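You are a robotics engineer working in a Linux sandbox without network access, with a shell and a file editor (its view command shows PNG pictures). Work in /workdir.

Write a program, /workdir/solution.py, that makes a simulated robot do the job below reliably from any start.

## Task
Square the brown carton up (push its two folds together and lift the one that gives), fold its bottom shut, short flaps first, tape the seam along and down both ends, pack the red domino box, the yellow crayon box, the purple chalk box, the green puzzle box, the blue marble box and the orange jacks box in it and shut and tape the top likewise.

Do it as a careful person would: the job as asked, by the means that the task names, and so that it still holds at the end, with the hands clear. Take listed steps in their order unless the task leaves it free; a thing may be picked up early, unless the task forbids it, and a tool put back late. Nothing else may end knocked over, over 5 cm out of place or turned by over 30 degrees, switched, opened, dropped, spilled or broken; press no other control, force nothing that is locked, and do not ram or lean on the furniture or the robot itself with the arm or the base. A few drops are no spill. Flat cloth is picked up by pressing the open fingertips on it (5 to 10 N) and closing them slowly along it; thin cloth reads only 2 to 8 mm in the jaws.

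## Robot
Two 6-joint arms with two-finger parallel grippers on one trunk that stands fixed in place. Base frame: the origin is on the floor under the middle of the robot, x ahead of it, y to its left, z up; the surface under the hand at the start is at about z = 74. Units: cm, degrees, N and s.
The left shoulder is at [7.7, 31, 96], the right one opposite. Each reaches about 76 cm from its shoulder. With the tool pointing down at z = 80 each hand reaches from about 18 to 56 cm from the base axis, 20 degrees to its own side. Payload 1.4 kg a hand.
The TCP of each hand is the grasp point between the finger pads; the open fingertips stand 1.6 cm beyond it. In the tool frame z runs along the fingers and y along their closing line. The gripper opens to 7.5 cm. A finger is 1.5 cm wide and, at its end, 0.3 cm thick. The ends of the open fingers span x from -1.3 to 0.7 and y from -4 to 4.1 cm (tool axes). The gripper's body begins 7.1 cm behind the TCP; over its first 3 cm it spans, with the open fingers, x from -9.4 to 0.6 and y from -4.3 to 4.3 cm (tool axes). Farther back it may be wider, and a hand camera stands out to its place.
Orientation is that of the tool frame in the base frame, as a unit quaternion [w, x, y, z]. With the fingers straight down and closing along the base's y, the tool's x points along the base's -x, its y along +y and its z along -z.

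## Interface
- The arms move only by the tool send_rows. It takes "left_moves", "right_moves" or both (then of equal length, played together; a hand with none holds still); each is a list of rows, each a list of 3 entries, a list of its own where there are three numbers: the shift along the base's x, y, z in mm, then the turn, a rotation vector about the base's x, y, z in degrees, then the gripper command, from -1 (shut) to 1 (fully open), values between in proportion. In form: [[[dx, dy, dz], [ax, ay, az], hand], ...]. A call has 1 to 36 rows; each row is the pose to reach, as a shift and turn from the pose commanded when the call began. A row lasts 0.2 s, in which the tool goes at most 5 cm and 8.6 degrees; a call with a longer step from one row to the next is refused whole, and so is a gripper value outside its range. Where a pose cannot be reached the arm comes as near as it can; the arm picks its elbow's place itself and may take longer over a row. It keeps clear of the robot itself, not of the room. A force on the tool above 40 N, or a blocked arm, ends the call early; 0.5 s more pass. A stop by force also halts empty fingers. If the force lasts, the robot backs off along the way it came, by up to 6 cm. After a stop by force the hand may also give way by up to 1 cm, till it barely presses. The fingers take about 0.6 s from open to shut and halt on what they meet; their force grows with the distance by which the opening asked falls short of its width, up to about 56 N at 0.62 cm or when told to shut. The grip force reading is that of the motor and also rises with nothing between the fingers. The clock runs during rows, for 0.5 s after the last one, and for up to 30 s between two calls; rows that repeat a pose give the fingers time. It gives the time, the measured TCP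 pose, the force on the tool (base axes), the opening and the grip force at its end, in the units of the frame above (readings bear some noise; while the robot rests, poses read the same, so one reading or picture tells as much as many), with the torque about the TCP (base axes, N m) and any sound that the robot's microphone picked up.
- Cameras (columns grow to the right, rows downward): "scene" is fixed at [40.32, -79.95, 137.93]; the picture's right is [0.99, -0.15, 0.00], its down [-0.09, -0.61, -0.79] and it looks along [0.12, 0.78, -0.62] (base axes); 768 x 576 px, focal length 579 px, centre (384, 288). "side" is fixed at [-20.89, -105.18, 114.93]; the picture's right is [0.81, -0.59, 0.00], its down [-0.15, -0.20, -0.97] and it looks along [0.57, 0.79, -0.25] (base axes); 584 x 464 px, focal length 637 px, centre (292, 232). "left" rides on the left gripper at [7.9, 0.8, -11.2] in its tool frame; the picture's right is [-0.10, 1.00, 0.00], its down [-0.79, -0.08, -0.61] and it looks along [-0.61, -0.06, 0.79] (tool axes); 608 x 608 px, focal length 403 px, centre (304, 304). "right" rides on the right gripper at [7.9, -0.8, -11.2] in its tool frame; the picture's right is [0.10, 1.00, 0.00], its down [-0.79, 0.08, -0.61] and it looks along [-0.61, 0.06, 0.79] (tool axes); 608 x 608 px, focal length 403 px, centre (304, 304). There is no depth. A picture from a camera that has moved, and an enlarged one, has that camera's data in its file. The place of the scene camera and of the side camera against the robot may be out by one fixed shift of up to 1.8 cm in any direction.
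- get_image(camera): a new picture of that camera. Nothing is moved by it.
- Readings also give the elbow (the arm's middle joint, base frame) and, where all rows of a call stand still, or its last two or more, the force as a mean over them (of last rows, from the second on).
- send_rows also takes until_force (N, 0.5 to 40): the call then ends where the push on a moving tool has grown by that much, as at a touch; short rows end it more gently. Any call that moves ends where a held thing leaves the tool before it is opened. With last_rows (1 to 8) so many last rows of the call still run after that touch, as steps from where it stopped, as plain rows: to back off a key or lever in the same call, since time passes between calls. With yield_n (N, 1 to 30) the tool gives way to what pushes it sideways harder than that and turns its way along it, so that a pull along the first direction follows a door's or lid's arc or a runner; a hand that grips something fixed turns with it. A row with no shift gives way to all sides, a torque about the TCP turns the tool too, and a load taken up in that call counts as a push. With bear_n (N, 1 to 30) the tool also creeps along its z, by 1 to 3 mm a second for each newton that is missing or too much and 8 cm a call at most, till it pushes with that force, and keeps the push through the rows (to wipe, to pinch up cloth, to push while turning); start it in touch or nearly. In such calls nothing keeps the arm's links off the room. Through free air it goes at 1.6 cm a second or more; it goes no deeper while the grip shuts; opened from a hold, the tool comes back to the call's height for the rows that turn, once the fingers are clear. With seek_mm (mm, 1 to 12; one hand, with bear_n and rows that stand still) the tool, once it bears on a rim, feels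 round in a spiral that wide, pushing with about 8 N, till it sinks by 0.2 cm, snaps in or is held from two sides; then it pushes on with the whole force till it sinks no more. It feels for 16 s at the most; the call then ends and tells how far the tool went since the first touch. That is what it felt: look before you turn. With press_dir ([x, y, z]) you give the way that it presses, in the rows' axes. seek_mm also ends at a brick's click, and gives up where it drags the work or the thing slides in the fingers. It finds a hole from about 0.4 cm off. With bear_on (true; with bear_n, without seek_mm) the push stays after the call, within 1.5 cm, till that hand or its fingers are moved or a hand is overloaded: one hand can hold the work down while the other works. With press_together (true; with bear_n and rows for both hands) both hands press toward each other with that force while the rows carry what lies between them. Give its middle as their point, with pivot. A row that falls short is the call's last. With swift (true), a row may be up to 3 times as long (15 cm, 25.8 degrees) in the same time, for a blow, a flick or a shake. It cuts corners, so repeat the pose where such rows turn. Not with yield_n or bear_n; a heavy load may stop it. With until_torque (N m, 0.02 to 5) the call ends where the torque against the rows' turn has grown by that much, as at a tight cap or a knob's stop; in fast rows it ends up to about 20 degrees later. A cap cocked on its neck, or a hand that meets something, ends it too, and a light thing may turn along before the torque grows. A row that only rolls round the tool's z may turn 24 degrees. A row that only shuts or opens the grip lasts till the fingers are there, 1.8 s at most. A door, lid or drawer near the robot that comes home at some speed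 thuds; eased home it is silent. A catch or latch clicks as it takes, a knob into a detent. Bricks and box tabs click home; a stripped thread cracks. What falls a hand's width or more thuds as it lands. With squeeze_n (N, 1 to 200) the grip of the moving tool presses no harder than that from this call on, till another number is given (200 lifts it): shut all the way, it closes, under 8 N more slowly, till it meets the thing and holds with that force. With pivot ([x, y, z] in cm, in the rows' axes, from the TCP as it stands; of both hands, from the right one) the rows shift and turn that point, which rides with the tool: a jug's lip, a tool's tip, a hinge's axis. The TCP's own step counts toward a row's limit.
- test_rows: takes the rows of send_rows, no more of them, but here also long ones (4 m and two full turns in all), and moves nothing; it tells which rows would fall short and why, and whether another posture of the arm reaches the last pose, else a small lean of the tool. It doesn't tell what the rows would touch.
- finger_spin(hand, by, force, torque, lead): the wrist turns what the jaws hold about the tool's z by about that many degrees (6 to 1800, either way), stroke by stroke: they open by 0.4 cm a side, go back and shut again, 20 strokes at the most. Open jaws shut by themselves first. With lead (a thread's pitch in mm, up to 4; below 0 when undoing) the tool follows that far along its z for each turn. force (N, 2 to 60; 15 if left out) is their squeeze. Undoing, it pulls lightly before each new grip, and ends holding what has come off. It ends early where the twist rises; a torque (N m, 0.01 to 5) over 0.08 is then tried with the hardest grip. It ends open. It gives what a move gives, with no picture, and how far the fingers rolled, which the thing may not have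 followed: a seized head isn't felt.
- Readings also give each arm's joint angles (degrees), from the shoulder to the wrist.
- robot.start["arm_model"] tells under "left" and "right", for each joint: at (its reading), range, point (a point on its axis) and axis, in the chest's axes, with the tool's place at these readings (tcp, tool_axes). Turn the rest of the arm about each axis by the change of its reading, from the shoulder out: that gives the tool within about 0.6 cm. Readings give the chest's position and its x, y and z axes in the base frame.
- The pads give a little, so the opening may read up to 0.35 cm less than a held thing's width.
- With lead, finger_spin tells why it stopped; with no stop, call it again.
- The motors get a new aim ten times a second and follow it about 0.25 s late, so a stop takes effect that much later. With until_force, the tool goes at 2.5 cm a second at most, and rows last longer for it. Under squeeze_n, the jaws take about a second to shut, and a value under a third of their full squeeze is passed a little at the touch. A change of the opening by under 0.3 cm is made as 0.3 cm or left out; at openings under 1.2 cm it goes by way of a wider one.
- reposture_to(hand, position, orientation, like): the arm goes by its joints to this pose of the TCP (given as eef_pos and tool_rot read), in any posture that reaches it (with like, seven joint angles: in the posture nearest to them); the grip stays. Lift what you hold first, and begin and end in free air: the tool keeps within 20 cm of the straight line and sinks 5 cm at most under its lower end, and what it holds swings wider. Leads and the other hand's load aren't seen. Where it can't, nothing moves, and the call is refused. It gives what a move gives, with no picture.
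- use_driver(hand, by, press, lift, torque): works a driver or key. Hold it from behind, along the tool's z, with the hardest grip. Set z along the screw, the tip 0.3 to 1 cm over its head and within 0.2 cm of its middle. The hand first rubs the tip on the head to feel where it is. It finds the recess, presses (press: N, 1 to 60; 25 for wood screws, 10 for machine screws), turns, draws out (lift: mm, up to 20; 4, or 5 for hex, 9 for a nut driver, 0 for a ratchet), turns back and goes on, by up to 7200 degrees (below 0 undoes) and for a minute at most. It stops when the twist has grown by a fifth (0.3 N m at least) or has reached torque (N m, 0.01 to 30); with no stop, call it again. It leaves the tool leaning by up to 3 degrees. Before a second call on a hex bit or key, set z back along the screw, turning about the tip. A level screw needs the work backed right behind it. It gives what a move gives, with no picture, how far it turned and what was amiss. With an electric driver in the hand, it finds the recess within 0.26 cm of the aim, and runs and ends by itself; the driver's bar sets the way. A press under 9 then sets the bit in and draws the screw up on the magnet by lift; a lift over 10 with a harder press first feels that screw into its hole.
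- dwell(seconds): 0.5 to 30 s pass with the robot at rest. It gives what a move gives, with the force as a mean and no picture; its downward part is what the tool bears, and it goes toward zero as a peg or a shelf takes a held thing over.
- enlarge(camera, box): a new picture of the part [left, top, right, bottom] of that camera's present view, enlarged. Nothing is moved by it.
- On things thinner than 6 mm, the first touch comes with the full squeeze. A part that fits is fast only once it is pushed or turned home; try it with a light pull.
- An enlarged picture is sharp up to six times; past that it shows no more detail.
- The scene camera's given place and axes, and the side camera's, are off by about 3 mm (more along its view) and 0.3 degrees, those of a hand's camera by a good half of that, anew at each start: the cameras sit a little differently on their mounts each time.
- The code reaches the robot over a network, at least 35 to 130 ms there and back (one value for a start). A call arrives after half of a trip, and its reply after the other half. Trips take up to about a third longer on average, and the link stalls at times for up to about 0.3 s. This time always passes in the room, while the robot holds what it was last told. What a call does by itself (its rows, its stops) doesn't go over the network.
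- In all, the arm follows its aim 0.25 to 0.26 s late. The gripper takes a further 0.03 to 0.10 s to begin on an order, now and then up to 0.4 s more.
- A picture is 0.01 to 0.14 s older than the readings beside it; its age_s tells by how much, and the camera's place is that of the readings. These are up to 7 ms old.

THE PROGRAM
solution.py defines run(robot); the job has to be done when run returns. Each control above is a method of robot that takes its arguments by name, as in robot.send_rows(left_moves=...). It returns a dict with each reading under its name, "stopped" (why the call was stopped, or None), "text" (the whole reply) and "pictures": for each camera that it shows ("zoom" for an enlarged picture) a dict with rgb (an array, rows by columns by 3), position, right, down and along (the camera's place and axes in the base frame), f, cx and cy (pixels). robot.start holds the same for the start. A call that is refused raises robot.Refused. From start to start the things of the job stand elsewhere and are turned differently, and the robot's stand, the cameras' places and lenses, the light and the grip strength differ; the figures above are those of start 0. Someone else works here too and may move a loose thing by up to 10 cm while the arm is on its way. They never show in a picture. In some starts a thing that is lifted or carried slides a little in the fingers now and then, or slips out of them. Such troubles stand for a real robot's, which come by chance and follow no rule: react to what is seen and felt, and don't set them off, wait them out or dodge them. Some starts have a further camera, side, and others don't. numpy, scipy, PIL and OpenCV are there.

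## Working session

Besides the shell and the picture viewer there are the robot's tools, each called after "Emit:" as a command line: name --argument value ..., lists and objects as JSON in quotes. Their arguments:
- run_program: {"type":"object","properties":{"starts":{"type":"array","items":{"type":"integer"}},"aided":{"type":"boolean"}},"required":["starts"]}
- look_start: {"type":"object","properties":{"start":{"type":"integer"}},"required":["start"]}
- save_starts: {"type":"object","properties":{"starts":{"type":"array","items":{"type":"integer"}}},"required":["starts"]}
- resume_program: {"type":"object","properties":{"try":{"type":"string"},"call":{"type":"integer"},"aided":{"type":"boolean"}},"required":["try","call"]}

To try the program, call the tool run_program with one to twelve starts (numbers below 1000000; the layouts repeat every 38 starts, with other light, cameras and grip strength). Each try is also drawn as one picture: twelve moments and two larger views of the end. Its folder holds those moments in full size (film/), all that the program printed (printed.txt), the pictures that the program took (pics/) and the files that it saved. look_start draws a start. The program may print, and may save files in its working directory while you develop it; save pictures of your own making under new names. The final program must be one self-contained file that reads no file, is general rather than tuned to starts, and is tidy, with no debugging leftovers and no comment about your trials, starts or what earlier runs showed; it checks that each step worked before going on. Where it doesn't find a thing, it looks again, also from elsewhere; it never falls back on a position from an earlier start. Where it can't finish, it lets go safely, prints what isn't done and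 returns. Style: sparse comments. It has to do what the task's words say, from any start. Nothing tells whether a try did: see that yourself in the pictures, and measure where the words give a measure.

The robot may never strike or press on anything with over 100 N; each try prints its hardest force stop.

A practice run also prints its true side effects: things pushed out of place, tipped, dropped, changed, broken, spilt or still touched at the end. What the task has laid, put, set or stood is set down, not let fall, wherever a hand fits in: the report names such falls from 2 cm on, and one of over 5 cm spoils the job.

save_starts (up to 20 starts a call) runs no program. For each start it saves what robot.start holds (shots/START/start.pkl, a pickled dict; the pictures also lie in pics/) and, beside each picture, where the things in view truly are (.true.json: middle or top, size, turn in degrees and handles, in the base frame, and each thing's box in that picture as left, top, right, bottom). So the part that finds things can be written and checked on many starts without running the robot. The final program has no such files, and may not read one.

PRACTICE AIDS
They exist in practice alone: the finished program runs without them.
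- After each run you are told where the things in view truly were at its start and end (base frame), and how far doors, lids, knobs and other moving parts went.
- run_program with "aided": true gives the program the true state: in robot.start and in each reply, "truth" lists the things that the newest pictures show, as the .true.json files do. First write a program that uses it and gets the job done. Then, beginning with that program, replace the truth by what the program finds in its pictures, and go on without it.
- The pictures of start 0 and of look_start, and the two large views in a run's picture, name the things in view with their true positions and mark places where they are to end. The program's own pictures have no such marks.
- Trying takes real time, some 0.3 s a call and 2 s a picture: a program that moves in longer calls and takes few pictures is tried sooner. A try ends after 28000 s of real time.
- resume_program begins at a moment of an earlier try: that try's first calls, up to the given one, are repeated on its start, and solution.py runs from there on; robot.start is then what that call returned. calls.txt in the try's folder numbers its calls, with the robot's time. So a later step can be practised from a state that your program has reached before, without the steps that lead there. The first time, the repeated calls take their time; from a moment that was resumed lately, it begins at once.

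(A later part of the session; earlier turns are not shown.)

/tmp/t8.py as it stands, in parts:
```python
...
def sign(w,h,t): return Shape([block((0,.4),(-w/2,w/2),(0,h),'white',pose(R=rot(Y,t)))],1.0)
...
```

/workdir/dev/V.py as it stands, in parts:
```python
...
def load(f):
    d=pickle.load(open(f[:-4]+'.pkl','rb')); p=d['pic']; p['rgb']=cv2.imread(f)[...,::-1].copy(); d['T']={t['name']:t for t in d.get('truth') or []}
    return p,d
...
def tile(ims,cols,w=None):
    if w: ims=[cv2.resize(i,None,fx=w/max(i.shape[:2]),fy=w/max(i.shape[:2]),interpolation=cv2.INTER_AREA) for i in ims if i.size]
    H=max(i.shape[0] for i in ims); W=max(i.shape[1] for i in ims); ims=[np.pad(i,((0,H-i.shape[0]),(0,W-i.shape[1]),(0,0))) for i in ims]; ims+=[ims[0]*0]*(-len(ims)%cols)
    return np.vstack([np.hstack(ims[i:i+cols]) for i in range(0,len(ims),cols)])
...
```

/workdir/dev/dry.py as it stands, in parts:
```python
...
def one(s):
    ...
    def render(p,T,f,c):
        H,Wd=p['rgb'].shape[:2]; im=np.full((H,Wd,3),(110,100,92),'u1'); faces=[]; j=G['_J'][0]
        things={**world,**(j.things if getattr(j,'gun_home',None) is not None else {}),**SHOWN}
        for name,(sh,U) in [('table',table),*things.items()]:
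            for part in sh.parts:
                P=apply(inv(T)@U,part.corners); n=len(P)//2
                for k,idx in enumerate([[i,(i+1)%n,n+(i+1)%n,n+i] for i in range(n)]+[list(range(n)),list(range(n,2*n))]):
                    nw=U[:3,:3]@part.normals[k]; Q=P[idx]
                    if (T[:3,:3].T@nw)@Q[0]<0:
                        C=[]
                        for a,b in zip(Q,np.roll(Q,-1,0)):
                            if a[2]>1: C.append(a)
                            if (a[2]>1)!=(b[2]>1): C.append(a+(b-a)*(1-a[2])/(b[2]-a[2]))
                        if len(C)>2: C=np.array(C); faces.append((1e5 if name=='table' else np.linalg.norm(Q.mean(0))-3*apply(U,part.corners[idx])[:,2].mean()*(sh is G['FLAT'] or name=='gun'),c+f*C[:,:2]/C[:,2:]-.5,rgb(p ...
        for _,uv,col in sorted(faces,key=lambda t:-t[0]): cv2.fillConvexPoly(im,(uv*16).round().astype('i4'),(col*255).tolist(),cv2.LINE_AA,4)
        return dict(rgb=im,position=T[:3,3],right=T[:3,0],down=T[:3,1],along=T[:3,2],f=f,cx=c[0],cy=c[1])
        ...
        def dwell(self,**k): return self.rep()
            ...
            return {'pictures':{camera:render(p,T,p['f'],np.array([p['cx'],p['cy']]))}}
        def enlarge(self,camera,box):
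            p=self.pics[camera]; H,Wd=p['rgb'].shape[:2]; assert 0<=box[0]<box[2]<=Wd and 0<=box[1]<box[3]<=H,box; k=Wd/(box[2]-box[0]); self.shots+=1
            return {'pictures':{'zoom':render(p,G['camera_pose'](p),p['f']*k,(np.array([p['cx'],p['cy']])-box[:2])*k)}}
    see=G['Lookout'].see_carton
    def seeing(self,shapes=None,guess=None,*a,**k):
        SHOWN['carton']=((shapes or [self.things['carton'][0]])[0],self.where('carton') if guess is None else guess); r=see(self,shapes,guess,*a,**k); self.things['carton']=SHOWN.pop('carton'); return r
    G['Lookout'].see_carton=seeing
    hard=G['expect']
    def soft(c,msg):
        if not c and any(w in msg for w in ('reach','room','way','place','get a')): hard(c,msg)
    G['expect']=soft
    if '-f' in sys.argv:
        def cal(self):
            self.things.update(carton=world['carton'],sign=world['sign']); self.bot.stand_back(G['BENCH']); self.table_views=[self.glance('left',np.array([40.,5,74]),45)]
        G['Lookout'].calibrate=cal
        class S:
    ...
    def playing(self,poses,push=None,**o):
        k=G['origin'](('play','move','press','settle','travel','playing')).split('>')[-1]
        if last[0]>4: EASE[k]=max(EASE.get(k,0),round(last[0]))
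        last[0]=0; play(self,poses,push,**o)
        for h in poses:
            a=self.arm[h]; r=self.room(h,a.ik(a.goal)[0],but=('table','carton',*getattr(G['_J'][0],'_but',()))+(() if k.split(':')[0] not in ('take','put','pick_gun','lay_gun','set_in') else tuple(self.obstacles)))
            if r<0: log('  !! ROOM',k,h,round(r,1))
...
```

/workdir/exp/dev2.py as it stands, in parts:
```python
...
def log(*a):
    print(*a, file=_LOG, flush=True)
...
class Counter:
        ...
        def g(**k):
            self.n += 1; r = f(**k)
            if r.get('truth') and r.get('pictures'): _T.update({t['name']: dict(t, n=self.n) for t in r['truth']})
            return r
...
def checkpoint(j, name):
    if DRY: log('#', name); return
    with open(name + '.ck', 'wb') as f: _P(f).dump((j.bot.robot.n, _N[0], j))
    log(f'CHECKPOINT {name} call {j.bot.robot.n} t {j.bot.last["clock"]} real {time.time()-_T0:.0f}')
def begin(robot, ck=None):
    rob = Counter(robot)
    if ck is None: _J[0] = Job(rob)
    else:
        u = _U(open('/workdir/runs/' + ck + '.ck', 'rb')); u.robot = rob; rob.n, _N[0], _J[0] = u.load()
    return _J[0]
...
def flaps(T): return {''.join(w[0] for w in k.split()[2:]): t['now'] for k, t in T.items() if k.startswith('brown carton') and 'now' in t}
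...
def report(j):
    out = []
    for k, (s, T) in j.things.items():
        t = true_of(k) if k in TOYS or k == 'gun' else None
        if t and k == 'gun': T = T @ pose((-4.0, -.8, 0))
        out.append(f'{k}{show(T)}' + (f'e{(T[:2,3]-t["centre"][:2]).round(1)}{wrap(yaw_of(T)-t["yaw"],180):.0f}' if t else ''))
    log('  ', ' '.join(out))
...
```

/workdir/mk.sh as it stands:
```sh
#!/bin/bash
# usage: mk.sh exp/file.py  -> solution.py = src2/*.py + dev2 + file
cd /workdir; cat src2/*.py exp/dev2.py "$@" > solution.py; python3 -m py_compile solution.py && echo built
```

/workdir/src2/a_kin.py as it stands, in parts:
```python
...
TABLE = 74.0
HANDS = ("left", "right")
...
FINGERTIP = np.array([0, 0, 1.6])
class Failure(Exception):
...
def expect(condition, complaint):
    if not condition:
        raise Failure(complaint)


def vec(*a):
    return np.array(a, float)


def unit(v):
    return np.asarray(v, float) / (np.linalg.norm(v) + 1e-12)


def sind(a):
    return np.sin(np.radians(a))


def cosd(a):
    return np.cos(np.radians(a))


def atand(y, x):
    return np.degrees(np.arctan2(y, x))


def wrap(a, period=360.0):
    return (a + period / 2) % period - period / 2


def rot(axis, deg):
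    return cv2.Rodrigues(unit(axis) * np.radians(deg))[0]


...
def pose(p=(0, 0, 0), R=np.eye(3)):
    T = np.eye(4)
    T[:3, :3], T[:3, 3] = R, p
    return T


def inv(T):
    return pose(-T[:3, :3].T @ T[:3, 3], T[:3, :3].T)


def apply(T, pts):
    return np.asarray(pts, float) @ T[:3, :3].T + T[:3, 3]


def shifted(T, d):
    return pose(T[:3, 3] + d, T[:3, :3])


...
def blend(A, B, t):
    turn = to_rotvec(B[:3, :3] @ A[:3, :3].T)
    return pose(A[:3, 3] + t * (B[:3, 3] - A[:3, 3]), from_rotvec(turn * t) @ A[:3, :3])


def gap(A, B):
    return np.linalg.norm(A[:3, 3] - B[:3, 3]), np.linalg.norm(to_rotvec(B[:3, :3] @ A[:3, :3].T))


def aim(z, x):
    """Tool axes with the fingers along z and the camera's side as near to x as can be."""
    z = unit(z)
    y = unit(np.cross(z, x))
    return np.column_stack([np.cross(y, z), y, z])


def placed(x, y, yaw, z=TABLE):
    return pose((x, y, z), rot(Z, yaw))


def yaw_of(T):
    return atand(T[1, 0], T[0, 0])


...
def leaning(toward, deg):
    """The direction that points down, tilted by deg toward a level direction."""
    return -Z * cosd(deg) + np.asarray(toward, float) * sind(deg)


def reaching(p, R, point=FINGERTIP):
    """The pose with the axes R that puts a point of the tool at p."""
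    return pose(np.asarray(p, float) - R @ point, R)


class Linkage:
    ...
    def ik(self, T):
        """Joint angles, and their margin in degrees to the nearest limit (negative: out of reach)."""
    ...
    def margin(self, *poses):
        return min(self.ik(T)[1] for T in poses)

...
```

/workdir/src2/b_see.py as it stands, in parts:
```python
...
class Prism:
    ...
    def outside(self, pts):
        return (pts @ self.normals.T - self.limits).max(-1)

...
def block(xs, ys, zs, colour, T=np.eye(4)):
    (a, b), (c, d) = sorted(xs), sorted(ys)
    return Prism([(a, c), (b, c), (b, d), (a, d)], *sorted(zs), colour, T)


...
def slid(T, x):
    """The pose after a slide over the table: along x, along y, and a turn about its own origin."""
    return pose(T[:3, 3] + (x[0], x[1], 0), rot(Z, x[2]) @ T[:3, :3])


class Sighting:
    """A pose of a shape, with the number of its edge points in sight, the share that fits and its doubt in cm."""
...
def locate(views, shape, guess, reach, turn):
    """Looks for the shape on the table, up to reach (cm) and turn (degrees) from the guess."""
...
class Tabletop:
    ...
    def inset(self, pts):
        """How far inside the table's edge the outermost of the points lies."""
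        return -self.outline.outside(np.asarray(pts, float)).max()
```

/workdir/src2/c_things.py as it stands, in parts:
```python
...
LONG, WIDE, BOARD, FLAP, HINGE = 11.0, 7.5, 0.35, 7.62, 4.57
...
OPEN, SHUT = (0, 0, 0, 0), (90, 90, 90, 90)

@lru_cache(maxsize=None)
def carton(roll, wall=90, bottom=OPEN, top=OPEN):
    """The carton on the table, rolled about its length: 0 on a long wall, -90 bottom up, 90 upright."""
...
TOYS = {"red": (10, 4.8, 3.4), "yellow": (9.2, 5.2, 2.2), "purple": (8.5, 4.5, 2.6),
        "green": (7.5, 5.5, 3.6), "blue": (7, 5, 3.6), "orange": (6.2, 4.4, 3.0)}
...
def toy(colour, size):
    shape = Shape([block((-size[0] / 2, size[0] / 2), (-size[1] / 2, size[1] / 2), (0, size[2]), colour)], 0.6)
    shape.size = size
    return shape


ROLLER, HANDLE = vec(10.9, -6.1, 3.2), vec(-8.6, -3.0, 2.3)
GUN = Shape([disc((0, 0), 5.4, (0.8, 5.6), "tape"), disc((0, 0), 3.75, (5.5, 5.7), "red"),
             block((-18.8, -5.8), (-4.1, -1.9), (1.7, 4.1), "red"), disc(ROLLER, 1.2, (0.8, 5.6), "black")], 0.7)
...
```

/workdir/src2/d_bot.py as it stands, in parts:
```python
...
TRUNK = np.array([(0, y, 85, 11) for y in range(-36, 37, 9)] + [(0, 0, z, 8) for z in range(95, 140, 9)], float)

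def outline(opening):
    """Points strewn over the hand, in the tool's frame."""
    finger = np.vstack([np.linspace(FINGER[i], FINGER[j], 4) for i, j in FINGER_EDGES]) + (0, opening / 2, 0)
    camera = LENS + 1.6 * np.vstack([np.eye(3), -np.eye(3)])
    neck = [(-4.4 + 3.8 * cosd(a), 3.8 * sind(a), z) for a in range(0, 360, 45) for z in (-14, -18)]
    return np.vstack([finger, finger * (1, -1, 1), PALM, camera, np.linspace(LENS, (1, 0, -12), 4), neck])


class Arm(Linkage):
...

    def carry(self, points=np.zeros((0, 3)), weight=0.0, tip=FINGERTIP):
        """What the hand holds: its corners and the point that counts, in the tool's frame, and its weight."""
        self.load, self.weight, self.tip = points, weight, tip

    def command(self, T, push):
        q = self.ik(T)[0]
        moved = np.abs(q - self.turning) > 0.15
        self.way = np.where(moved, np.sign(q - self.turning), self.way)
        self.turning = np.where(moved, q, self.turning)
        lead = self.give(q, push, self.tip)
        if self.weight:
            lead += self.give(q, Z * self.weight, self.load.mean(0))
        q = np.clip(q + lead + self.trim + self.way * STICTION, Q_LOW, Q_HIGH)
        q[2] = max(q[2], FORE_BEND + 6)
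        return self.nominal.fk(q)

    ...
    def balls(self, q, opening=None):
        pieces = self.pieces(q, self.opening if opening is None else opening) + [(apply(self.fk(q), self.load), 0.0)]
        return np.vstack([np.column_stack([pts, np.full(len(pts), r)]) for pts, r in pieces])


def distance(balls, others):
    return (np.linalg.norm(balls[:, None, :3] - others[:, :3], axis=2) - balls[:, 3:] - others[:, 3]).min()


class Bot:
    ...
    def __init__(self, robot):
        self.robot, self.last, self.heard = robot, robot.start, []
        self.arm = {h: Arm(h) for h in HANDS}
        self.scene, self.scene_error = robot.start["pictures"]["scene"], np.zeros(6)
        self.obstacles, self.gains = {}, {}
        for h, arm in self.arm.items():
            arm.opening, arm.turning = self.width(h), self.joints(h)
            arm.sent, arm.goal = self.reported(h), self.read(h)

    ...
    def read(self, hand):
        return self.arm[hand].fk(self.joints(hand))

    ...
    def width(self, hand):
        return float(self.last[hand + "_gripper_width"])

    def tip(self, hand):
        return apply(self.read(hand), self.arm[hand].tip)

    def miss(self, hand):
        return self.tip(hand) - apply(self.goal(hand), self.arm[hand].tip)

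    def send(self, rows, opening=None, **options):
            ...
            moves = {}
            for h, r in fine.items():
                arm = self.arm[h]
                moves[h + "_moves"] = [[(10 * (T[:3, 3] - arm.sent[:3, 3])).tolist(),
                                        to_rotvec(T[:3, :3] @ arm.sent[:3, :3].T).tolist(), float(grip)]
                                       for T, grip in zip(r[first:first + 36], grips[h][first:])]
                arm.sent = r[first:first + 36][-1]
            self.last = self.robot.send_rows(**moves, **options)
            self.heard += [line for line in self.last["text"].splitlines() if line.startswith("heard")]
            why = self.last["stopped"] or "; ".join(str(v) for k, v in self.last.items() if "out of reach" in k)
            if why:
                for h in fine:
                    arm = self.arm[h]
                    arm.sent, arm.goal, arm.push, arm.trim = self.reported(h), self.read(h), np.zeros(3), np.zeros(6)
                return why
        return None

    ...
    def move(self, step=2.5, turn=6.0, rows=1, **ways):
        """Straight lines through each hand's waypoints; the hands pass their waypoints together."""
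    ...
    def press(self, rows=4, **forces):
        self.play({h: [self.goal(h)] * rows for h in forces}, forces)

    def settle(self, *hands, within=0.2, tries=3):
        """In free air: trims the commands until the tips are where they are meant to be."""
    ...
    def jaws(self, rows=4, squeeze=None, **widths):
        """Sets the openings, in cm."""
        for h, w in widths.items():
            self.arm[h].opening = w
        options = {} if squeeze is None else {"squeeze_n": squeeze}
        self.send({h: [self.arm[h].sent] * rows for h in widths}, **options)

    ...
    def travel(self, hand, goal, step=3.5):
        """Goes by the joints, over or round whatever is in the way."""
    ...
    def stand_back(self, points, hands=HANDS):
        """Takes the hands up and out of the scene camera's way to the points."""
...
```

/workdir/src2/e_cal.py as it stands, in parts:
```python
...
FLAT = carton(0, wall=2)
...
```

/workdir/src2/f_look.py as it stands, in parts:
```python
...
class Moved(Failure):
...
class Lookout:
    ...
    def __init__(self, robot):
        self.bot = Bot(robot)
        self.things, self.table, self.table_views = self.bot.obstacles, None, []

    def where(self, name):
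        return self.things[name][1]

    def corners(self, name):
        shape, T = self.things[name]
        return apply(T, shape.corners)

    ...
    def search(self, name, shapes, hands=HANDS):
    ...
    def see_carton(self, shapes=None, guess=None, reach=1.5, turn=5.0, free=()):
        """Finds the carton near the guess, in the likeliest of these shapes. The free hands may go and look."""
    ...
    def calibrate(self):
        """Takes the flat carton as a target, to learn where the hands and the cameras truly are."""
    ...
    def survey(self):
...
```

```bash
cd /workdir; python3 - <<'EOF'
p='src2/d_bot.py'; s=open(p).read()
s=s.replace('''    def carry(self, points=np.zeros((0, 3)), weight=0.0, tip=FINGERTIP):
        """What the hand holds: its corners and the point that counts, in the tool's frame, and its weight."""
        self.load, self.weight, self.tip = points, weight, tip
''','''    def carry(self, shape=None, grip=np.eye(4), weight=0.0, tip=FINGERTIP):
        """What the hand holds, the tool's pose in that thing's frame, its weight and the tool's point that counts."""
        self.load = apply(inv(grip), shape.rows[::3, 0]) if shape else np.zeros((0, 3))
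        self.grip, self.weight, self.tip = grip, weight, tip
''').replace("self.load.mean(0))","apply(inv(self.grip), 2.5 * Z))")
s=s.replace("def outline(opening):","@lru_cache(maxsize=None)\ndef outline(opening):")
s=s.replace('''        self.robot, self.last, self.heard = robot, robot.start, []''','''        self.robot, self.last, self.heard = robot, robot.start, ""''')
s=s.replace('''self.heard += [line for line in self.last["text"].splitlines() if line.startswith("heard")]''','''self.heard += "".join(line for line in self.last["text"].splitlines() if line.startswith("heard"))''')
open(p,'w').write(s)
EOF
cat > src2/g_hand.py <<'EOF'


# ---------------------------------------------------------------- handling

POSTURES = np.array([aim(leaning(rot(Z, way) @ X, lean), rot(Z, spin) @ X) for lean in (0, 15, 30, 45, 60)
                     for way in range(0, 360 if lean else 1, 30) for spin in range(5, 365, 30)])
TOY_SQUEEZE, TOY_WEIGHT, GUN_WEIGHT = 18, 1.2, 4.5


def backed(T, by=1.0):
    """The pose from which a grip is approached."""
    return shifted(T, by * (4.5 * Z - 3.5 * T[:3, 2]))


def toy_grip(size, flip, lean, along, depth):
    """The tool's pose in a toy's frame; the fingers lean away from the camera's side, and reach depth below its top."""
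    R = rot(Z, flip) @ aim(leaning(X, lean), -X)
    corner = vec(0.7 if lean > 0 else -1.3, 0, 1.6)
    p = reaching((along, 0, 0), R, vec(-0.3, 0, 1.2))[:3, 3] * (1, 1, 0)
    return pose(p + Z * (max(size[2] - depth, 0.4) - (R @ corner)[2]), R)


class Handler(Lookout):
    """Takes things, puts them down and slides the carton."""

    def clearance(self, pts, but=()):
        """How far the points keep from the things."""
        near = [(s, T) for name, (s, T) in self.things.items()
                if name not in but and np.linalg.norm(pts - T[:3, 3], axis=1).min() < (12 if name in TOYS else 40)]
        return min([s.clearance(apply(inv(T), pts)).min() for s, T in near], default=9.0)

    def ease(self, hand, T, opening, but=()):
        """How well the hand can come to this grip: at least 0 if it can, and 1 with room to spare."""
        arm, stations = self.bot.arm[hand], [T, backed(T, 0.4), backed(T)]
        reach = arm.margin(T, stations[2]) - 2
        if reach < 0:
            return reach - 9
        pts = np.vstack([apply(U, outline(opening)) for U in stations[:2]])
        body = pts[np.tile(outline(opening)[:, 2] < -3, 2)]
        return min(1.0, reach / 8, self.clearance(pts, but) - 0.25, body[:, 2].min() - TABLE - 1.5)

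    def take(self, hand, name, plan, squeeze, width, weight):
        """Grips a thing and lifts it a little. plan() gives the grip in its frame, the opening, and the grip's skew."""
        bot, arm = self.bot, self.bot.arm[hand]
        for _ in range(5):
            grip, opening, skew = plan()
            shape, T = self.things[name]
            bot.jaws(**{hand: opening}, rows=2)
            bot.travel(hand, backed(T @ skew @ grip))
            bot.settle(hand, tries=1)
            seen = locate([bot.view(hand)], shape, T, 1.5, 10)
            if not seen.sure:
                self.find(name)
                continue
            self.things[name] = shape, seen.T
            if gap(seen.T, T)[0] > 1.2 or gap(seen.T, T)[1] > 8:
                continue
            goal = seen.T @ skew @ grip
            bot.move(**{hand: backed(goal, 0.5)})
            bot.settle(hand, within=0.15)
            bot.move(**{hand: goal}, step=1.0)
            bot.settle(hand, tries=int(bot.miss(hand)[2] < 0.5))
            if np.linalg.norm(bot.miss(hand)) < 0.7:
                bot.jaws(**{hand: 0}, squeeze=squeeze, rows=7)
                if abs(bot.width(hand) - width + 0.1) < 0.5:
                    slid_by = inv(skew) @ inv(seen.T) @ bot.read(hand)
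                    arm.carry(shape, shifted(grip, (slid_by[:3, 3] - grip[:3, 3]) * (1, 0, 1)), weight)
                    self.held[hand] = name, self.things.pop(name)[0]
                    bot.move(**{hand: shifted(goal, 3.5 * Z)}, step=1.2)
                    return
                bot.jaws(**{hand: opening})
            bot.move(**{hand: backed(goal)})
            self.find(name)
        raise Failure(f"the {name} cannot be gripped")

    def release(self, hand, T, opening):
        """Lowers what the hand holds till it rests at T, and opens."""
        bot, arm = self.bot, self.bot.arm[hand]
        goal = T @ arm.grip
        bot.move(**{hand: shifted(goal, 1.5 * Z)}, step=1.5)
        bot.settle(hand, tries=2)
        bot.move(**{hand: goal}, step=0.5)
        arm.weight = 0.0
        bot.press(**{hand: -1.0 * Z}, rows=3)
        bot.press(**{hand: 0 * Z}, rows=1)
        bot.jaws(**{hand: opening}, rows=4)
        name, shape = self.held.pop(hand)
        self.things[name] = shape, T
        arm.carry()

    def put(self, hand, T, opening):
        bot, arm = self.bot, self.bot.arm[hand]
        goal = T @ arm.grip
        bot.travel(hand, shifted(goal, 4.5 * Z), step=2.5)
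        self.release(hand, T, opening)
        bot.move(**{hand: backed(goal)}, step=1.5)

    def find(self, name):
        if name == "gun":
            self.search(name, [GUN], HANDS[::-1])
        else:
            a, b, c = TOYS[name]
            hands = HANDS if name not in self.things or self.where(name)[1, 3] > 0 else HANDS[::-1]
            self.search(name, [toy(name, size) for size in ((a, b, c), (a, c, b), (b, c, a))], hands)

    def toy_grips(self, hand, name):
        """Ways to grip the toy, the best first: their merit, the grip, the opening and the skew."""
        (shape, T), found = self.things[name], []
        size, arm = shape.size, self.bot.arm[hand]
        for twist, tilt in ((0, 0), (12, 0), (-12, 0), (0, 9), (0, -9), (12, 9), (-12, 9), (12, -9), (-12, -9)):
            skew = pose(Z * 3 * sind(abs(tilt)), rot(Z, twist) @ rot(X, tilt))
            for flip, lean, along, depth in product((0, 180), (-15, 0, 15, 30, 42, 52), (0, -1, 1), (2.6, 1.6)):
                grip = toy_grip(size, flip, lean, along * (size[0] / 2 - 2.2), depth)
                if arm.margin(T @ skew @ grip) < 2:
                    continue
                for spare in (2.2, 1.3)[:1 + (twist == 0)]:
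                    opening = min(7.5, size[1] + spare + abs(twist) / 20)
                    ease = self.ease(hand, T @ skew @ grip, opening, [name])
                    cost = abs(twist) / 30 + abs(tilt) / 20 + abs(lean) / 150 + 0.2 * abs(along) - 0.15 * (depth + spare)
                    if ease > -0.4:
                        found.append((min(ease, 0.7) * (1 if ease > 0 else 5) - cost, grip, opening, skew))
            if len(found) > 30 and max(f[0] for f in found) > 1:
                break
        return sorted(found, key=lambda f: -f[0])

    def draw_near(self, name):
        """Presses on a toy that lies beyond a grip, and drags it closer."""
        bot, (shape, T) = self.bot, self.things[name]
        hand = min(HANDS, key=lambda h: np.linalg.norm(bot.arm[h].base - T[:3, 3]))
        arm = bot.arm[hand]
        home = unit((arm.base - T[:3, 3]) * (1, 1, 0))
        ways = [far * rot(Z, a) @ home for far in (9, 6) for a in (0, 25, -25, 50, -50)]
        way = max(ways, key=lambda d: min(2.0, *(self.clearance(self.corners(name) + t * d, [name]) for t in (0.5, 1))))
        top = T[:3, 3] + shape.size[2] * Z + 0.8 * home
        tips = [(reaching(top, aim(leaning(-home, lean), rot(Z, spin) @ home), vec(0.7 * cosd(spin), 0, 1.6)), lean)
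                for lean in (30, 40, 48, 55, 62) for spin in (0, 80, -80)]
        tips = [U for U, _ in tips if arm.margin(U, shifted(U, 2.5 * Z)) > 0.5 and self.ease(hand, shifted(U, 3 * home), 0) > -0.5]
        expect(tips, f"the {name} box is out of reach")
        bot.jaws(**{hand: 0}, rows=2)
        bot.travel(hand, shifted(tips[0], 4 * Z + 3 * home))
        bot.move(**{hand: shifted(tips[0], 1.5 * Z)})
        bot.settle(hand)
        bot.move(**{hand: tips[0]}, push={hand: -6 * Z}, rows=4)
        bot.move(**{hand: shifted(tips[0], way)}, push={hand: -6 * Z + 2 * unit(way)}, step=0.8)
        bot.move(**{hand: shifted(tips[0], way + 5 * Z)}, push={hand: 0 * Z}, rows=4)
        self.things[name] = shape, shifted(T, way)
        self.find(name)

    def free_places(self, name, xs, ys, yaws, zones=()):
        """Poses on the table for a thing, each with its distance from the others and from the zones."""
        shape, places = self.things[name][0], []
        rim = shape.rows[::2, 0]
        for x, y, yaw in product(xs, ys, yaws):
            T = placed(x, y, yaw)
            pts = apply(T, rim)
            if self.table.inset(pts) > 1.0 and all(zone.outside(pts).min() > 0.7 for zone in zones):
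                places.append((self.clearance(pts, [name]), T))
        return places

    def move_toy(self, name, places):
        """Brings a toy to the first of these places that a hand can serve."""
        for _ in range(4):
            options = sorted(((g[0] + 0.2 * (h == "left"), h, *g[1:]) for h in HANDS for g in self.toy_grips(h, name)),
                             key=lambda o: -o[0])[:40]
            choice = next(((o, T) for least in (0.7, 0) for first in (options[:8], options[8:]) for T in places()
                           for o in first if self.ease(o[1], T @ o[2], o[3], [name]) >= least), None)
            if choice is None:
                self.draw_near(name)
                continue
            (_, hand, grip, opening, skew), target = choice
            planned = self.things[name]

            def plan():
                if self.things[name][0] is not planned[0] or gap(self.where(name), planned[1])[0] > 1.2:
                    raise Moved(f"the {name} box has moved")
                return grip, opening, skew

            self.bot.stand_back(np.array([planned[1][:3, 3], target[:3, 3]]), [HANDS[hand == "left"]])
            try:
                self.take(hand, name, plan, TOY_SQUEEZE, planned[0].size[1], TOY_WEIGHT)
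            except Moved:
                continue
            return self.put(hand, target, opening)
        raise Failure(f"the {name} box cannot be moved")

    def approach(self, **poses):
        """Brings the hands near the carton, and makes sure that it is still where it was."""
        for hand, T in poses.items():
            self.bot.travel(hand, T)
        before = self.where("carton")
        self.see_carton()
        moved = gap(before, self.where("carton"))
        if moved[0] > 1.2 or moved[1] > 4:
            raise Moved("the carton has moved")

    def fingering(self, hand, frames, normal, half, height):
        """The hand's poses, one for each frame of the carton, with a fingertip on the middle of this face."""
        arm, top = self.bot.arm[hand], self.things["carton"][0].corners[:, 2].max()
        pts = outline(0.0) - FINGERTIP
        far = np.linalg.norm(pts, axis=1)
        middle = blend(frames[0], frames[-1], 0.5)
        choices = []
        for follow in (1.0, 0.5, 0.0)[:1 + 2 * (gap(frames[0], frames[-1])[1] > 10)]:
            poses, scores = [], []
            for T in frames:
                R = rot(Z, (1 - follow) * wrap(yaw_of(middle) - yaw_of(T))) @ POSTURES
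                p = pts @ R.transpose(0, 2, 1)
                rise = height - (p[:, far < 2.5, 2].min(1) if height < 1 else np.zeros(len(R)))
                z = p[..., 2] + rise[:, None]
                out = -np.where((far < 2.5) & (z < top), p @ normal, 9).min(1)
                room = np.minimum(np.maximum(p @ normal + out[:, None], z - top), z)
                scores.append((room / np.minimum(far, 9).clip(1))[:, far > 2.5].min(1))
                poses.append((R, np.outer(half + out, normal) + np.outer(rise, Z)))
            for i, score in enumerate(np.min(scores, 0)):
                if score > 0.08:
                    choices.append((min(score, 0.4), [T @ reaching(p[i], R[i]) for T, (R, p) in zip(frames, poses)]))
        best = (-np.inf, None)
        for score, path in sorted(choices, key=lambda c: -c[0]):
            if 50 * score + 15 < best[0]:
                break
            above = shifted(path[0], 5 * Z + 2.5 * frames[0][:3, :3] @ normal)
            merit = 50 * score + min(15, arm.margin(path[0], path[-1])) - 3 * abs(path[0][2, 2] + 0.8)
            if merit > best[0] and arm.margin(above, *path) > 2:
                qs = [arm.ik(T)[0] for T in path]
                room = min(self.clearance(apply(T, outline(0.0)), ["carton"]) for T in path)
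                trunk = min(distance(arm.balls(q)[:45], TRUNK) for q in qs)
                if np.abs(np.diff(qs, axis=0)).max() < 60 and trunk > 1:
                    best = max(best, (merit + 10 * min(0, room - 1), path), key=lambda b: b[0])
        return best[1]

    def clamp(self, normal, goal):
        """One stroke: presses the fingertips on two opposite faces and takes the carton to the goal."""
        bot, (shape, T) = self.bot, self.things["carton"]
        flat = shape.wall < 30
        half = (shape.corners @ normal).max() if flat else (vec(LONG, WIDE, 0) + BOARD) @ np.abs(normal)
        count = 1 + int(np.ceil(max(gap(T, goal)[1] / 23, gap(T, goal)[0] / 12, 1)))
        frames = [blend(T, goal, t) for t in np.linspace(0, 1, count)]
        normals = {"left": normal, "right": -normal}
        paths = {h: self.fingering(h, frames, n, half, 0.0 if flat else shape.middle - 0.7) for h, n in normals.items()}
        if not all(paths.values()):
            return False
        force, down = (4.0, 1.5) if flat else (7.0, 0.0)

        def outward(hand, i):
            return frames[i][:3, :3] @ normals[hand]

        def hands(i, out, up=0.0):
            return {h: shifted(paths[h][i], out * outward(h, i) + up * Z) for h in HANDS}

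        def squeeze(i):
            return {h: -force * outward(h, i) - down * Z for h in HANDS}

        bot.jaws(left=0, right=0, rows=2)
        self.approach(**hands(0, 2.5, 5))
        bot.move(**hands(0, 1.5, 0.8 * flat), step=1.5)
        bot.settle(*HANDS)
        bot.move(**hands(0, 1.5), push={h: -down * Z for h in HANDS})
        bot.move(**hands(0, 0), push=squeeze(0), rows=6)
        out = np.mean([bot.miss(h) @ outward(h, 0) for h in HANDS])
        for i in range(1, count if abs(out) < 1.3 else 0):
            bot.move(**hands(i, out), push=squeeze(i), step=1.0, turn=4)
        i = -1 if abs(out) < 1.3 else 0
        bot.move(**hands(i, out + 0.5), push={h: -down * Z for h in HANDS}, rows=4)
        bot.move(**{h: [hands(i, 2.5)[h], hands(i, 3.5, 5)[h]] for h in HANDS}, push={h: 0 * Z for h in HANDS}, step=1.5)
        self.things["carton"] = shape, frames[i]
        self.see_carton(reach=3, turn=12, free=HANDS)
        return True

    def slide(self, place, turn=0.0, within=(1.5, 4.0)):
        """Slides the carton to a place, with its length across the robot; turn adds a half turn."""
        shape, T = self.things["carton"]
        turn += wrap(-90 - yaw_of(T), 360 if shape is FLAT else 180)
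        for _ in range(10):
            T = self.where("carton")
            if np.linalg.norm(T[:2, 3] - place) < within[0] and abs(turn) < within[1]:
                self.things["carton"] = shape, T if T[1, 0] < 0 else slid(T, (0, 0, 180))
                return
            strokes = []
            for normal, most in product((X, Y, -X, -Y), (46, 32, 18)):
                bearing = wrap(yaw_of(T) + atand(normal[1], normal[0]) - 90)
                step = np.clip(bearing + turn, -most, most) - bearing
                if abs(bearing) < 62 and (abs(turn - step) < max(abs(turn) - 8, 0.1) or abs(turn) < within[1]):
                    strokes.append((abs(turn - step) + abs(bearing) / 10, normal, step))
            strokes.sort(key=lambda s: s[0])
            goals = [(n, placed(*(T[:2, 3] + t * (place - T[:2, 3])), yaw_of(T) + step))
                     for t in (1, 0.5) for _, n, step in strokes]
            expect(any(self.clamp(*g) for g in goals), "the hands cannot reach round the carton")
            turn -= wrap(yaw_of(self.where("carton")) - yaw_of(T))
        raise Failure("the carton does not slide")
EOF
python3 - <<'EOF'
p='/workdir/src2/f_look.py'; s=open(p).read()
s=s.replace("self.things, self.table, self.table_views = self.bot.obstacles, None, []","self.things, self.held, self.table, self.table_views = self.bot.obstacles, {}, None, []")
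open(p,'w').write(s)
EOF
cat > src2/h_gun.py <<'EOF'


# ---------------------------------------------------------------- the tape gun

TAPING_GRIP = pose(HANDLE, aim(leaning(X, 15), X))
CARRYING_GRIPS = [reaching((along, HANDLE[1], 0.7), aim(leaning(way * X, lean), -X), vec(0.7 * (way > 0) - 1.3 * (way < 0), 0, 1.6))
                  for lean, way in ((15, 1), (28, 1), (40, 1), (50, 1), (0, 1), (15, -1)) for along in (-9.5, -11.5, -14)]


class Gunner(Handler):
    """Moves the tape gun, and lays tape with it."""

    def carrying_grip(self, *poses):
        for least in (0.5, 0):
            for grip in CARRYING_GRIPS:
                clear = GUN.parts[0].outside(apply(grip, outline(2.2))).min() > 0.3
                if clear and all(self.ease("right", T @ grip, 5.5, ["gun"]) >= least for T in poses):
                    return grip
        return None

    def move_gun(self, T):
        def plan():
            grip = self.carrying_grip(self.where("gun"), T)
            expect(grip is not None, "the tape gun is out of reach")
            return grip, 5.5, np.eye(4)

        self.take("right", "gun", plan, 200, 2.2, GUN_WEIGHT)
        self.put("right", T, 5.5)
        self.see_gun()

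    def see_gun(self):
        seen = locate([self.bot.view("right")], GUN, self.where("gun"), 3, 15)
        if seen.sure:
            self.things["gun"] = GUN, seen.T
        else:
            self.find("gun")

    def gun_ready(self, T, least=0.0):
        return (self.ease("right", T @ TAPING_GRIP, 5.5, ["gun"]) >= least
                and all(zone.outside(apply(T, GUN.corners)).min() > 0 for zone in self.zones))

    def stage_gun(self):
        """Lays the gun out of the way, turned so that the wrist can take it for taping."""
        for _ in range(3):
            now = self.where("gun")
            if self.gun_ready(now):
                return
            places = self.free_places("gun", np.arange(32, 66, 3), np.arange(-76, -44, 3), (50, 70, 90, -135), self.zones)
            places.sort(key=lambda p: gap(p[1], now)[0] + gap(p[1], now)[1] / 8 - 3 * min(p[0], 4))
            T = next((T for least in (0.9, 0.3) for room, T in places
                      if room > 1.5 and self.gun_ready(T, least) and self.carrying_grip(now, T) is not None), None)
            expect(T is not None, "there is no place within reach for the tape gun")
            self.move_gun(T)
        raise Failure("the tape gun cannot be laid ready")

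    def return_gun(self):
        for _ in range(3):
            off = gap(*(T @ pose((-4, -1, 0)) for T in (self.where("gun"), self.gun_home)))
            if off[0] < 2 and off[1] < 10:
                return
            self.move_gun(self.gun_home)
        raise Failure("the tape gun is not back in its place")

    def pick_gun(self):
        def plan():
            if not self.gun_ready(self.where("gun")):
                raise Moved("the tape gun has moved")
            self.gun_rest = self.where("gun")
            return TAPING_GRIP, 5.5, np.eye(4)

        self.take("right", "gun", plan, 200, 2.2, GUN_WEIGHT)
        self.feel_grip("right")

    def feel_grip(self, hand):
        """Sees how the held thing sits between the pads."""
        bot, arm, (name, shape) = self.bot, self.bot.arm[hand], self.held[hand]
        view, tool = bot.view(hand), bot.read(hand)

        def slip(T, x):
            return tool @ pose((x[0], 0, x[1]), rot(Y, x[2])) @ inv(tool) @ T

        guess = tool @ inv(arm.grip)
        tries = [Sighting([view], shape, slip(guess, x), (0.8, 0.5, 0.3, 0.2), slip, (0.5, 0.5, 5.0))
                 for x in [(0, 0, 0)] + [s * d for d in np.diag((1.2, 1.0, 10)) for s in (-1, 1)]]
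        seen = max(tries, key=lambda s: s.merit - 0.1 * gap(s.T, guess)[0])
        grip = inv(seen.T) @ tool if seen.share > 0.5 and seen.count > 25 else arm.grip
        arm.carry(shape, grip, arm.weight, apply(inv(grip), ROLLER) if name == "gun" else FINGERTIP)

    def strip(self, B, midway):
        """Rolls tape up the right end wall and along the seam to past its middle. B lies amid the upper hinges."""
        bot, arm, u = self.bot, self.bot.arm["right"], B[:3, 0]
        aside = 0.0

        def roller_at(x, z, tilt):
            down, axle = leaning(-u, tilt), np.cross(u, Z)
            R = np.column_stack([down, np.cross(axle, down), axle])
            return reaching(apply(B, (x, aside, z)), R, ROLLER) @ arm.grip

        def go(x, z, tilt=12, push=(0, 0), step=0.6, rows=2, steer=0.6):
            nonlocal aside
            bot.move(right=roller_at(x, z, tilt), push={"right": push[0] * u + push[1] * Z}, step=step, turn=4, rows=rows)
            at = apply(inv(B), bot.tip("right"))
            aside = np.clip(aside - steer * at[1], -2, 2)
            return at

        wall = LONG + BOARD + 1.2
        bot.travel("right", roller_at(wall + 5, -6, 12), step=2.5)
        self.feel_grip("right")
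        go(wall + 2.5, -6, steer=0)
        bot.settle("right")
        bot.heard = ""
        at = go(wall, -6, push=(-1, 0))
        at = go(at[0], -6, push=(-3, 0))
        for z in (-6, -4.2, -2.4, -0.8):
            at = go(at[0], z, push=(-5, 1))
        expect(abs(at[0] - wall) < 3, "the roller is not on the carton's wall")
        edge, top = at[0], 1.5
        go(edge - 0.2, top - 1.1, push=(-4, 0))
        go(edge - 0.8, top + 0.2, push=(-1, 0))
        go(edge - 1.8, top + 0.2)
        at = go(edge - 1.8, top, push=(-1, -6), rows=4)
        for x, tilt in ((7.5, 15), (5.5, 15), (4, 15), (2, 22), (0, 25), (-2, 25)):
            if x == 2:
                midway()
            at = go(x, np.clip(at[2], top - 1.2, top + 1), tilt, push=(-2, -7))
        go(at[0], at[2], 30, steer=0, rows=4)
        go(at[0], at[2] + 4, 35, steer=0, step=1)
        for x, z in ((8, 10), (16, 10), (24, 10)):
            if "snap" not in bot.heard:
                go(x, z, 30, step=2, steer=0)
EOF
cat > src2/i_job.py <<'EOF'


# ---------------------------------------------------------------- the job

UNKNOWN = (None,) * 4


def both(function, *args, **options):
    return {h: function(h, *args, **options) for h in HANDS}


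def each(value):
    return {h: value for h in HANDS}


class Job(Gunner):
    """The steps of the job."""

    def make_room(self):
        """Chooses the place to work at, and clears it and the carton's way there."""
        edge = max(next((x for x in range(10, 50) if self.table.inset([(x, y, TABLE)]) > 0), 32) for y in (-8, -20))
        self.spot = vec(np.clip(edge + 11, 43, 49), -13)
        start, end = self.where("carton"), placed(*(self.spot - (0, 11)), -90)
        self.zones = [block((-22.5, 22.5), (-14, 14), (-1, 9), None, blend(start, end, t)) for t in np.linspace(0, 1, 5)]
        self.zones.append(block((-16.5, 20), (-14.5, 14.5), (-1, 9), None, placed(*self.spot, -90)))
        self.stage_gun()
        for name in sorted(TOYS, key=lambda n: self.where(n)[0, 3]):
            rim = apply(self.where(name), self.things[name][0].rows[:, 0])
            if any(zone.outside(rim).min() < 0 for zone in self.zones):
                self.move_toy(name, lambda: self.waiting_places(name))
        self.zones = self.zones[-2:]

    def waiting_places(self, name):
        places = self.free_places(name, np.arange(24, 66, 3), np.arange(-4, 42, 3), (-60, -20, 20, 90), self.zones)
        base = self.bot.arm["left"].base
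        places.sort(key=lambda p: max(45, np.linalg.norm(p[1][:3, 3] - base)) / 8 - min(p[0], 4.5) + abs(p[1][1, 0]))
        return [T for room, T in places[:60] if room > 1]

    def see_sleeve(self, guess, angles, reach):
        """Finds the carton on its long wall, and the angle of its end walls; the guess is for the lower wall's middle."""
        def attempt(views, angle, T, reach):
            return locate(views, carton(0, angle), T @ pose((WIDE * cosd(angle), 0, 0)), reach, 2 * reach)

        self.bot.stand_back(apply(guess, carton(0).corners[::3]))
        views = [self.bot.view("scene", guess[:3, 3] + 6 * Z, 30)]
        seen = max((attempt(views, a, guess, reach) for a in angles), key=lambda s: s.merit)
        for step in (6, 3, 1):
            wall = seen.shape.wall
            T = seen.T @ pose((-WIDE * cosd(wall), 0, 0))
            others = [attempt(views, a, T, 0.5) for a in (wall - step, wall + step) if a > 1]
            seen = max([seen] + others, key=lambda s: s.merit)
        self.things["carton"] = seen.shape, seen.T
        if not seen.sure:
            self.see_carton([carton(0, a) for a in (2, 25, 50, 70, 90, 110)], reach=4, free=HANDS)
        return self.things["carton"][0].wall

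    def square(self):
        """Holds the left fold, and lifts the right one up and over, far enough for the creases to take."""
        bot, beyond = self.bot, 138
        for _ in range(4):
            shape, T = self.things["carton"]
            wall = self.see_sleeve(T @ pose((-WIDE * cosd(shape.wall), 0, 0)), (2, 25, 50, 70, 90), 3)
            if abs(wall - 90) <= 5:
                return
            if wall < 8:
                self.things["carton"] = FLAT, self.where("carton")
                self.slide(self.spot - (0, 11), within=(2.5, 5))
            elif wall > 50:
                beyond += 1.2 * (90 - wall)
            self.raise_fold(beyond)
        raise Failure("the carton does not stay square")

    def raise_fold(self, beyond):
        bot, (shape, T) = self.bot, self.things["carton"]
        C = T @ pose((-WIDE * cosd(shape.wall), 0, 0))
        u, v = C[:3, 0], C[:3, 1]

        def finger(x, z, lean):
            return reaching(apply(C, (x, 0, z)), aim(leaning(u, lean), -v))

        def fold_at(angle, lean=28):
            deep = np.interp(angle, (2, 30), (0, 1))
            T = finger(LONG + 2 * WIDE * cosd(angle) + 0.5 * deep + slack, floor + 2 * WIDE * sind(angle), lean)
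            return shifted(T, T[:3, 2] * (0.3 + 1.2 * deep))

        slack = floor = 0.0
        flat = shape.wall < 8
        bot.jaws(left=0, right=0, rows=2)
        self.approach(left=finger(-12.5, 6, 36), right=finger(28.5, 6, 28) if flat else shifted(fold_at(shape.wall), 3 * (u + Z)))
        bot.move(left=finger(-12.5, 1.2, 36), right=finger(28.5, 1.2, 28) if flat else shifted(fold_at(shape.wall), 2 * u), step=1.5)
        bot.settle(*HANDS)
        if flat:
            bot.move(left=finger(-12.5, 0, 36), right=finger(28.5, 0, 28), push=each(-3 * Z), rows=3)
            floor, low = bot.miss("right")[2], bot.miss("left")[2]
            bot.move(right=finger(28.5, floor + 0.3, 28), push={"right": 0 * Z}, rows=2)
            bot.settle("right", within=0.15)
            bot.move(left=finger(-11, low, 36), right=finger(26, floor + 0.3, 28), rows=4,
                     push={"left": 4 * u - 3 * Z, "right": -4 * u})
            bot.press(left=9 * u - 3 * Z, right=-9 * u)
            stay, slack = bot.miss("left") @ u, bot.miss("right") @ u
            expect(abs(slack - stay) < 3, "the fingers have missed the carton's folds")
            bot.move(left=finger(stay - 11, low, 36), right=finger(26 + slack, floor + 2.8, 28), step=0.7)
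            bot.press(left=27 * u - 3 * Z, right=-27 * u, rows=10)
        else:
            stay = low = 0.0
            bot.move(left=finger(-12.5, 0, 36), push={"left": -3 * Z}, rows=3)
            bot.move(left=finger(-11, 0, 36), right=fold_at(shape.wall), rows=4)
        for angle, force in ((20, 22), (30, 14), (45, 8), (60, 4), (75, 2), (88, 2)):
            if angle > shape.wall:
                bot.move(right=fold_at(angle), push={"left": force * u - 3 * Z, "right": -force * u}, step=1.0)
                expect(np.linalg.norm(bot.miss("right")) < 4, "the fold does not rise")
        bot.move(right=fold_at(97, 45), left=finger(stay - 11, low, 42), push={"right": -2 * u - 2 * Z}, step=1)
        bot.press(right=-1.5 * u - 9 * Z)
        bot.move(left=[finger(-13, 1, 42), finger(-18, 5, 42), finger(-27, 10, 42)], push={"left": 0 * Z})
        for angle, lean, force in ((110, 40, 8), (122, 30, 6), (beyond, 20, 6)):
            bot.move(right=fold_at(min(angle, beyond), lean), push={"right": -u - force * Z}, step=1.0)
        bot.robot.dwell(seconds=6)
        bot.move(right=[fold_at(a, 25) for a in (125, 110, 95) if a < beyond], push={"right": -2 * Z}, step=1.5)
        bot.move(right=[shifted(fold_at(80, 25), 2 * u + Z), shifted(fold_at(80, 25), 5 * (u + Z))], push={"right": 0 * Z})
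        self.things["carton"] = carton(0), shifted(C, -3 * u)

    def tumble(self, pivot, shape, pivot_height, place):
        """Pinches the end walls at a point off their middle and lifts, so that the carton swings under it."""
        bot, T = self.bot, self.where("carton")
        start, u = apply(T, pivot), T[:3, 0]

        def pinch(hand, centre, u, out):
            s, v = bot.arm[hand].side, np.cross(Z, u)
            R = aim(leaning(s * u, 45), -v * cosd(15) + (s * u + Z) * sind(15) * sind(45))
            return reaching(centre - s * u * (LONG + 0.3 + out), R, vec(0.7, 0, 1.6))

        def squeeze(u):
            return {"left": 4 * u, "right": -4 * u}

        bot.jaws(left=0, right=0, rows=2)
        self.approach(**both(pinch, start + 4 * Z, u, 4))
        bot.move(**both(pinch, start, u, 1.5))
        bot.settle(*HANDS, within=0.15)
        bot.move(**both(pinch, start, u, 0), push=squeeze(u), rows=5)
        out = (bot.miss("right") - bot.miss("left")) @ u / 2
        expect(abs(out) < 1.5, "the fingers have missed the carton's end walls")
        high = TABLE + np.linalg.norm((self.things["carton"][0].corners - pivot)[:, 1:], axis=1).max() + 2
        bot.move(**both(pinch, start, u, out), rows=2)
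        bot.move(**both(pinch, vec(*start[:2], high), u, out), step=0.7)
        bot.move(**both(pinch, vec(*place, high), -Y, out), push=squeeze(-Y), step=1, rows=8)
        end = vec(*place, TABLE + pivot_height - 0.4)
        bot.move(**both(pinch, end, -Y, out), step=0.6)
        bot.move(**both(pinch, end, -Y, 2), push=each(0 * Z), rows=6)
        bot.move(**both(pinch, end + 3 * Z, -Y, 6))
        before = self.things["carton"][0]
        self.see_carton([shape, before], placed(*place, -90), 4, 8, HANDS)
        expect(self.things["carton"][0] is shape, "the carton has not turned over")

    def stand(self):
        shape = self.things["carton"][0]
        self.tumble(vec(0, -3.6, shape.middle), carton(-90), carton(-90).middle + 3.6, self.spot)

    def upper(self, flaps):
        """The standing carton's shape, with these angles of the flaps that are up."""
        if self.things["carton"][0].roll < 0:
            return carton(-90, 90, flaps, OPEN)
        return carton(90, 90, SHUT, flaps)

    def hinges(self):
        shape, T = self.things["carton"]
        return shifted(T, (shape.middle + HINGE - 0.1) * Z)

    def fold_short_flaps(self, most):
        bot, B = self.bot, self.hinges()
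        u = B[:3, 0]

        def inward(hand, angle):
            return bot.arm[hand].side * u * cosd(angle) - Z * sind(angle)

        def on_flap(hand, angle, off=0.5, radius=5.8):
            s = bot.arm[hand].side
            p = apply(B, (-s * LONG, 0, -BOARD)) + radius * inward(hand, angle - 90) - off * inward(hand, angle)
            return reaching(p, aim(leaning(s * u, np.interp(angle, (0, 45, 90, 135), (56, 40, 32, 22))), -s * u))

        bot.jaws(left=5, right=5, rows=2)
        self.approach(**both(on_flap, 0, 4))
        bot.settle(*HANDS)
        bot.move(**both(on_flap, 0))
        force = 2.0
        for angle in [*range(12, most, 16), most]:
            bot.move(**both(on_flap, angle), push={h: force * inward(h, angle) for h in HANDS}, step=1)
            lags = [-bot.miss(h) @ inward(h, angle) for h in HANDS]
            force = np.clip(force + 1.5 * np.mean(lags) + 0.3, 1, 8)
        bot.move(**{h: [on_flap(h, 90), on_flap(h, 60)] for h in HANDS}, push=each(0 * Z), step=1.5)
        bot.move(**both(on_flap, 30, 2, 9))
        expect(max(lags) < 2.5, "the short flaps do not fold")
        self.see_carton([self.upper((0, 65, 0, 65)), self.upper(OPEN)], reach=2)

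    def fold_far_flap(self):
        """Both hands pinch it at its root and turn it in; the right hand ends pressing it down."""
        bot, B = self.bot, self.hinges()
        u, v = B[:3, 0], B[:3, 1]

        def pinch(hand, angle, radius, x=5.8, lean=32, beyond=0.0, back=0.0, off=0.0, tilt=None):
            s = bot.arm[hand].side
            R = rot(u, angle if tilt is None else tilt) @ aim(leaning(s * u, lean), -s * u)
            p = apply(B, (-s * x, WIDE + beyond, 0)) + rot(u, angle) @ (radius * Z + off * v)
            return reaching(p - back * R[:, 2], R)

        def end_grip(angle, back=0.0):
            return pinch("left", angle, 5.5, x=8.2, lean=74, back=back)

        def pin(angle, off):
            return pinch("right", angle, 5.5, x=1.5, lean=45, off=off, tilt=5)

        bot.jaws(left=6, right=6)
        bot.move(**both(pinch, 15, 10.5, beyond=2.2))
        bot.settle(*HANDS)
        bot.move(**both(pinch, 15, 5, beyond=1), step=1.2)
        bot.move(**both(pinch, 15, 1.3), step=1)
        bot.settle(*HANDS, tries=1)
        bot.move(**both(pinch, 15, 0.8), opening=each(1.5), rows=6)
        bot.jaws(left=0, right=0, squeeze=25, rows=5)
        expect(all(0.1 < bot.width(h) < 1.2 for h in HANDS), "the fingers have missed the far flap")
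        bot.move(**both(pinch, 51, 0.8), push=each(-2.5 * Z), turn=3)
        bot.move(left=bot.goal("left"), opening={"left": 2}, push={"left": 0 * Z, "right": -5 * Z}, rows=3)
        bot.move(left=[pinch("left", 51, 4, x=7.5, lean=45), end_grip(51)], step=1.2, turn=5)
        bot.settle("left", tries=1)
        bot.jaws(left=0, rows=5)
        expect(0.1 < bot.width("left") < 1.2, "the fingers have missed the far flap's end")
        bot.press(left=-6 * Z, right=0 * Z)
        bot.jaws(right=2)
        bot.move(right=pinch("right", 51, 0.8, back=10), step=1.5)
        bot.move(left=end_grip(74), push={"left": -7 * Z}, turn=2.5)
        bot.jaws(right=0)
        bot.move(right=[shifted(bot.goal("right"), 3 * Z), pin(73, 4)])
        bot.settle("right")
        bot.move(right=pin(73, 0.3), step=1)
        bot.press(right=-13 * Z - 1.5 * v, left=0 * Z)
        bot.move(left=shifted(end_grip(74), 1.1 * Z), opening={"left": 3}, rows=5)
        bot.move(left=shifted(end_grip(74, 5), 1.1 * Z), step=1.2)
        bot.move(right=pin(90, 0.3), push={"right": -17 * Z}, step=0.5)
        bot.move(left=shifted(end_grip(74, 5), 9 * Z))
        expect(abs(bot.miss("right")[2]) < 1.3, "the far flap is not down")
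        self.see_carton([self.upper((0, 90, 90, 90)), self.upper((90, 90, 0, 90))], reach=2)

    def fold_near_flap(self):
        """The left hand pushes it over, and ends pressing on both long flaps."""
        bot, B = self.bot, self.hinges()
        u, v, arm = B[:3, 0], B[:3, 1], bot.arm["left"]
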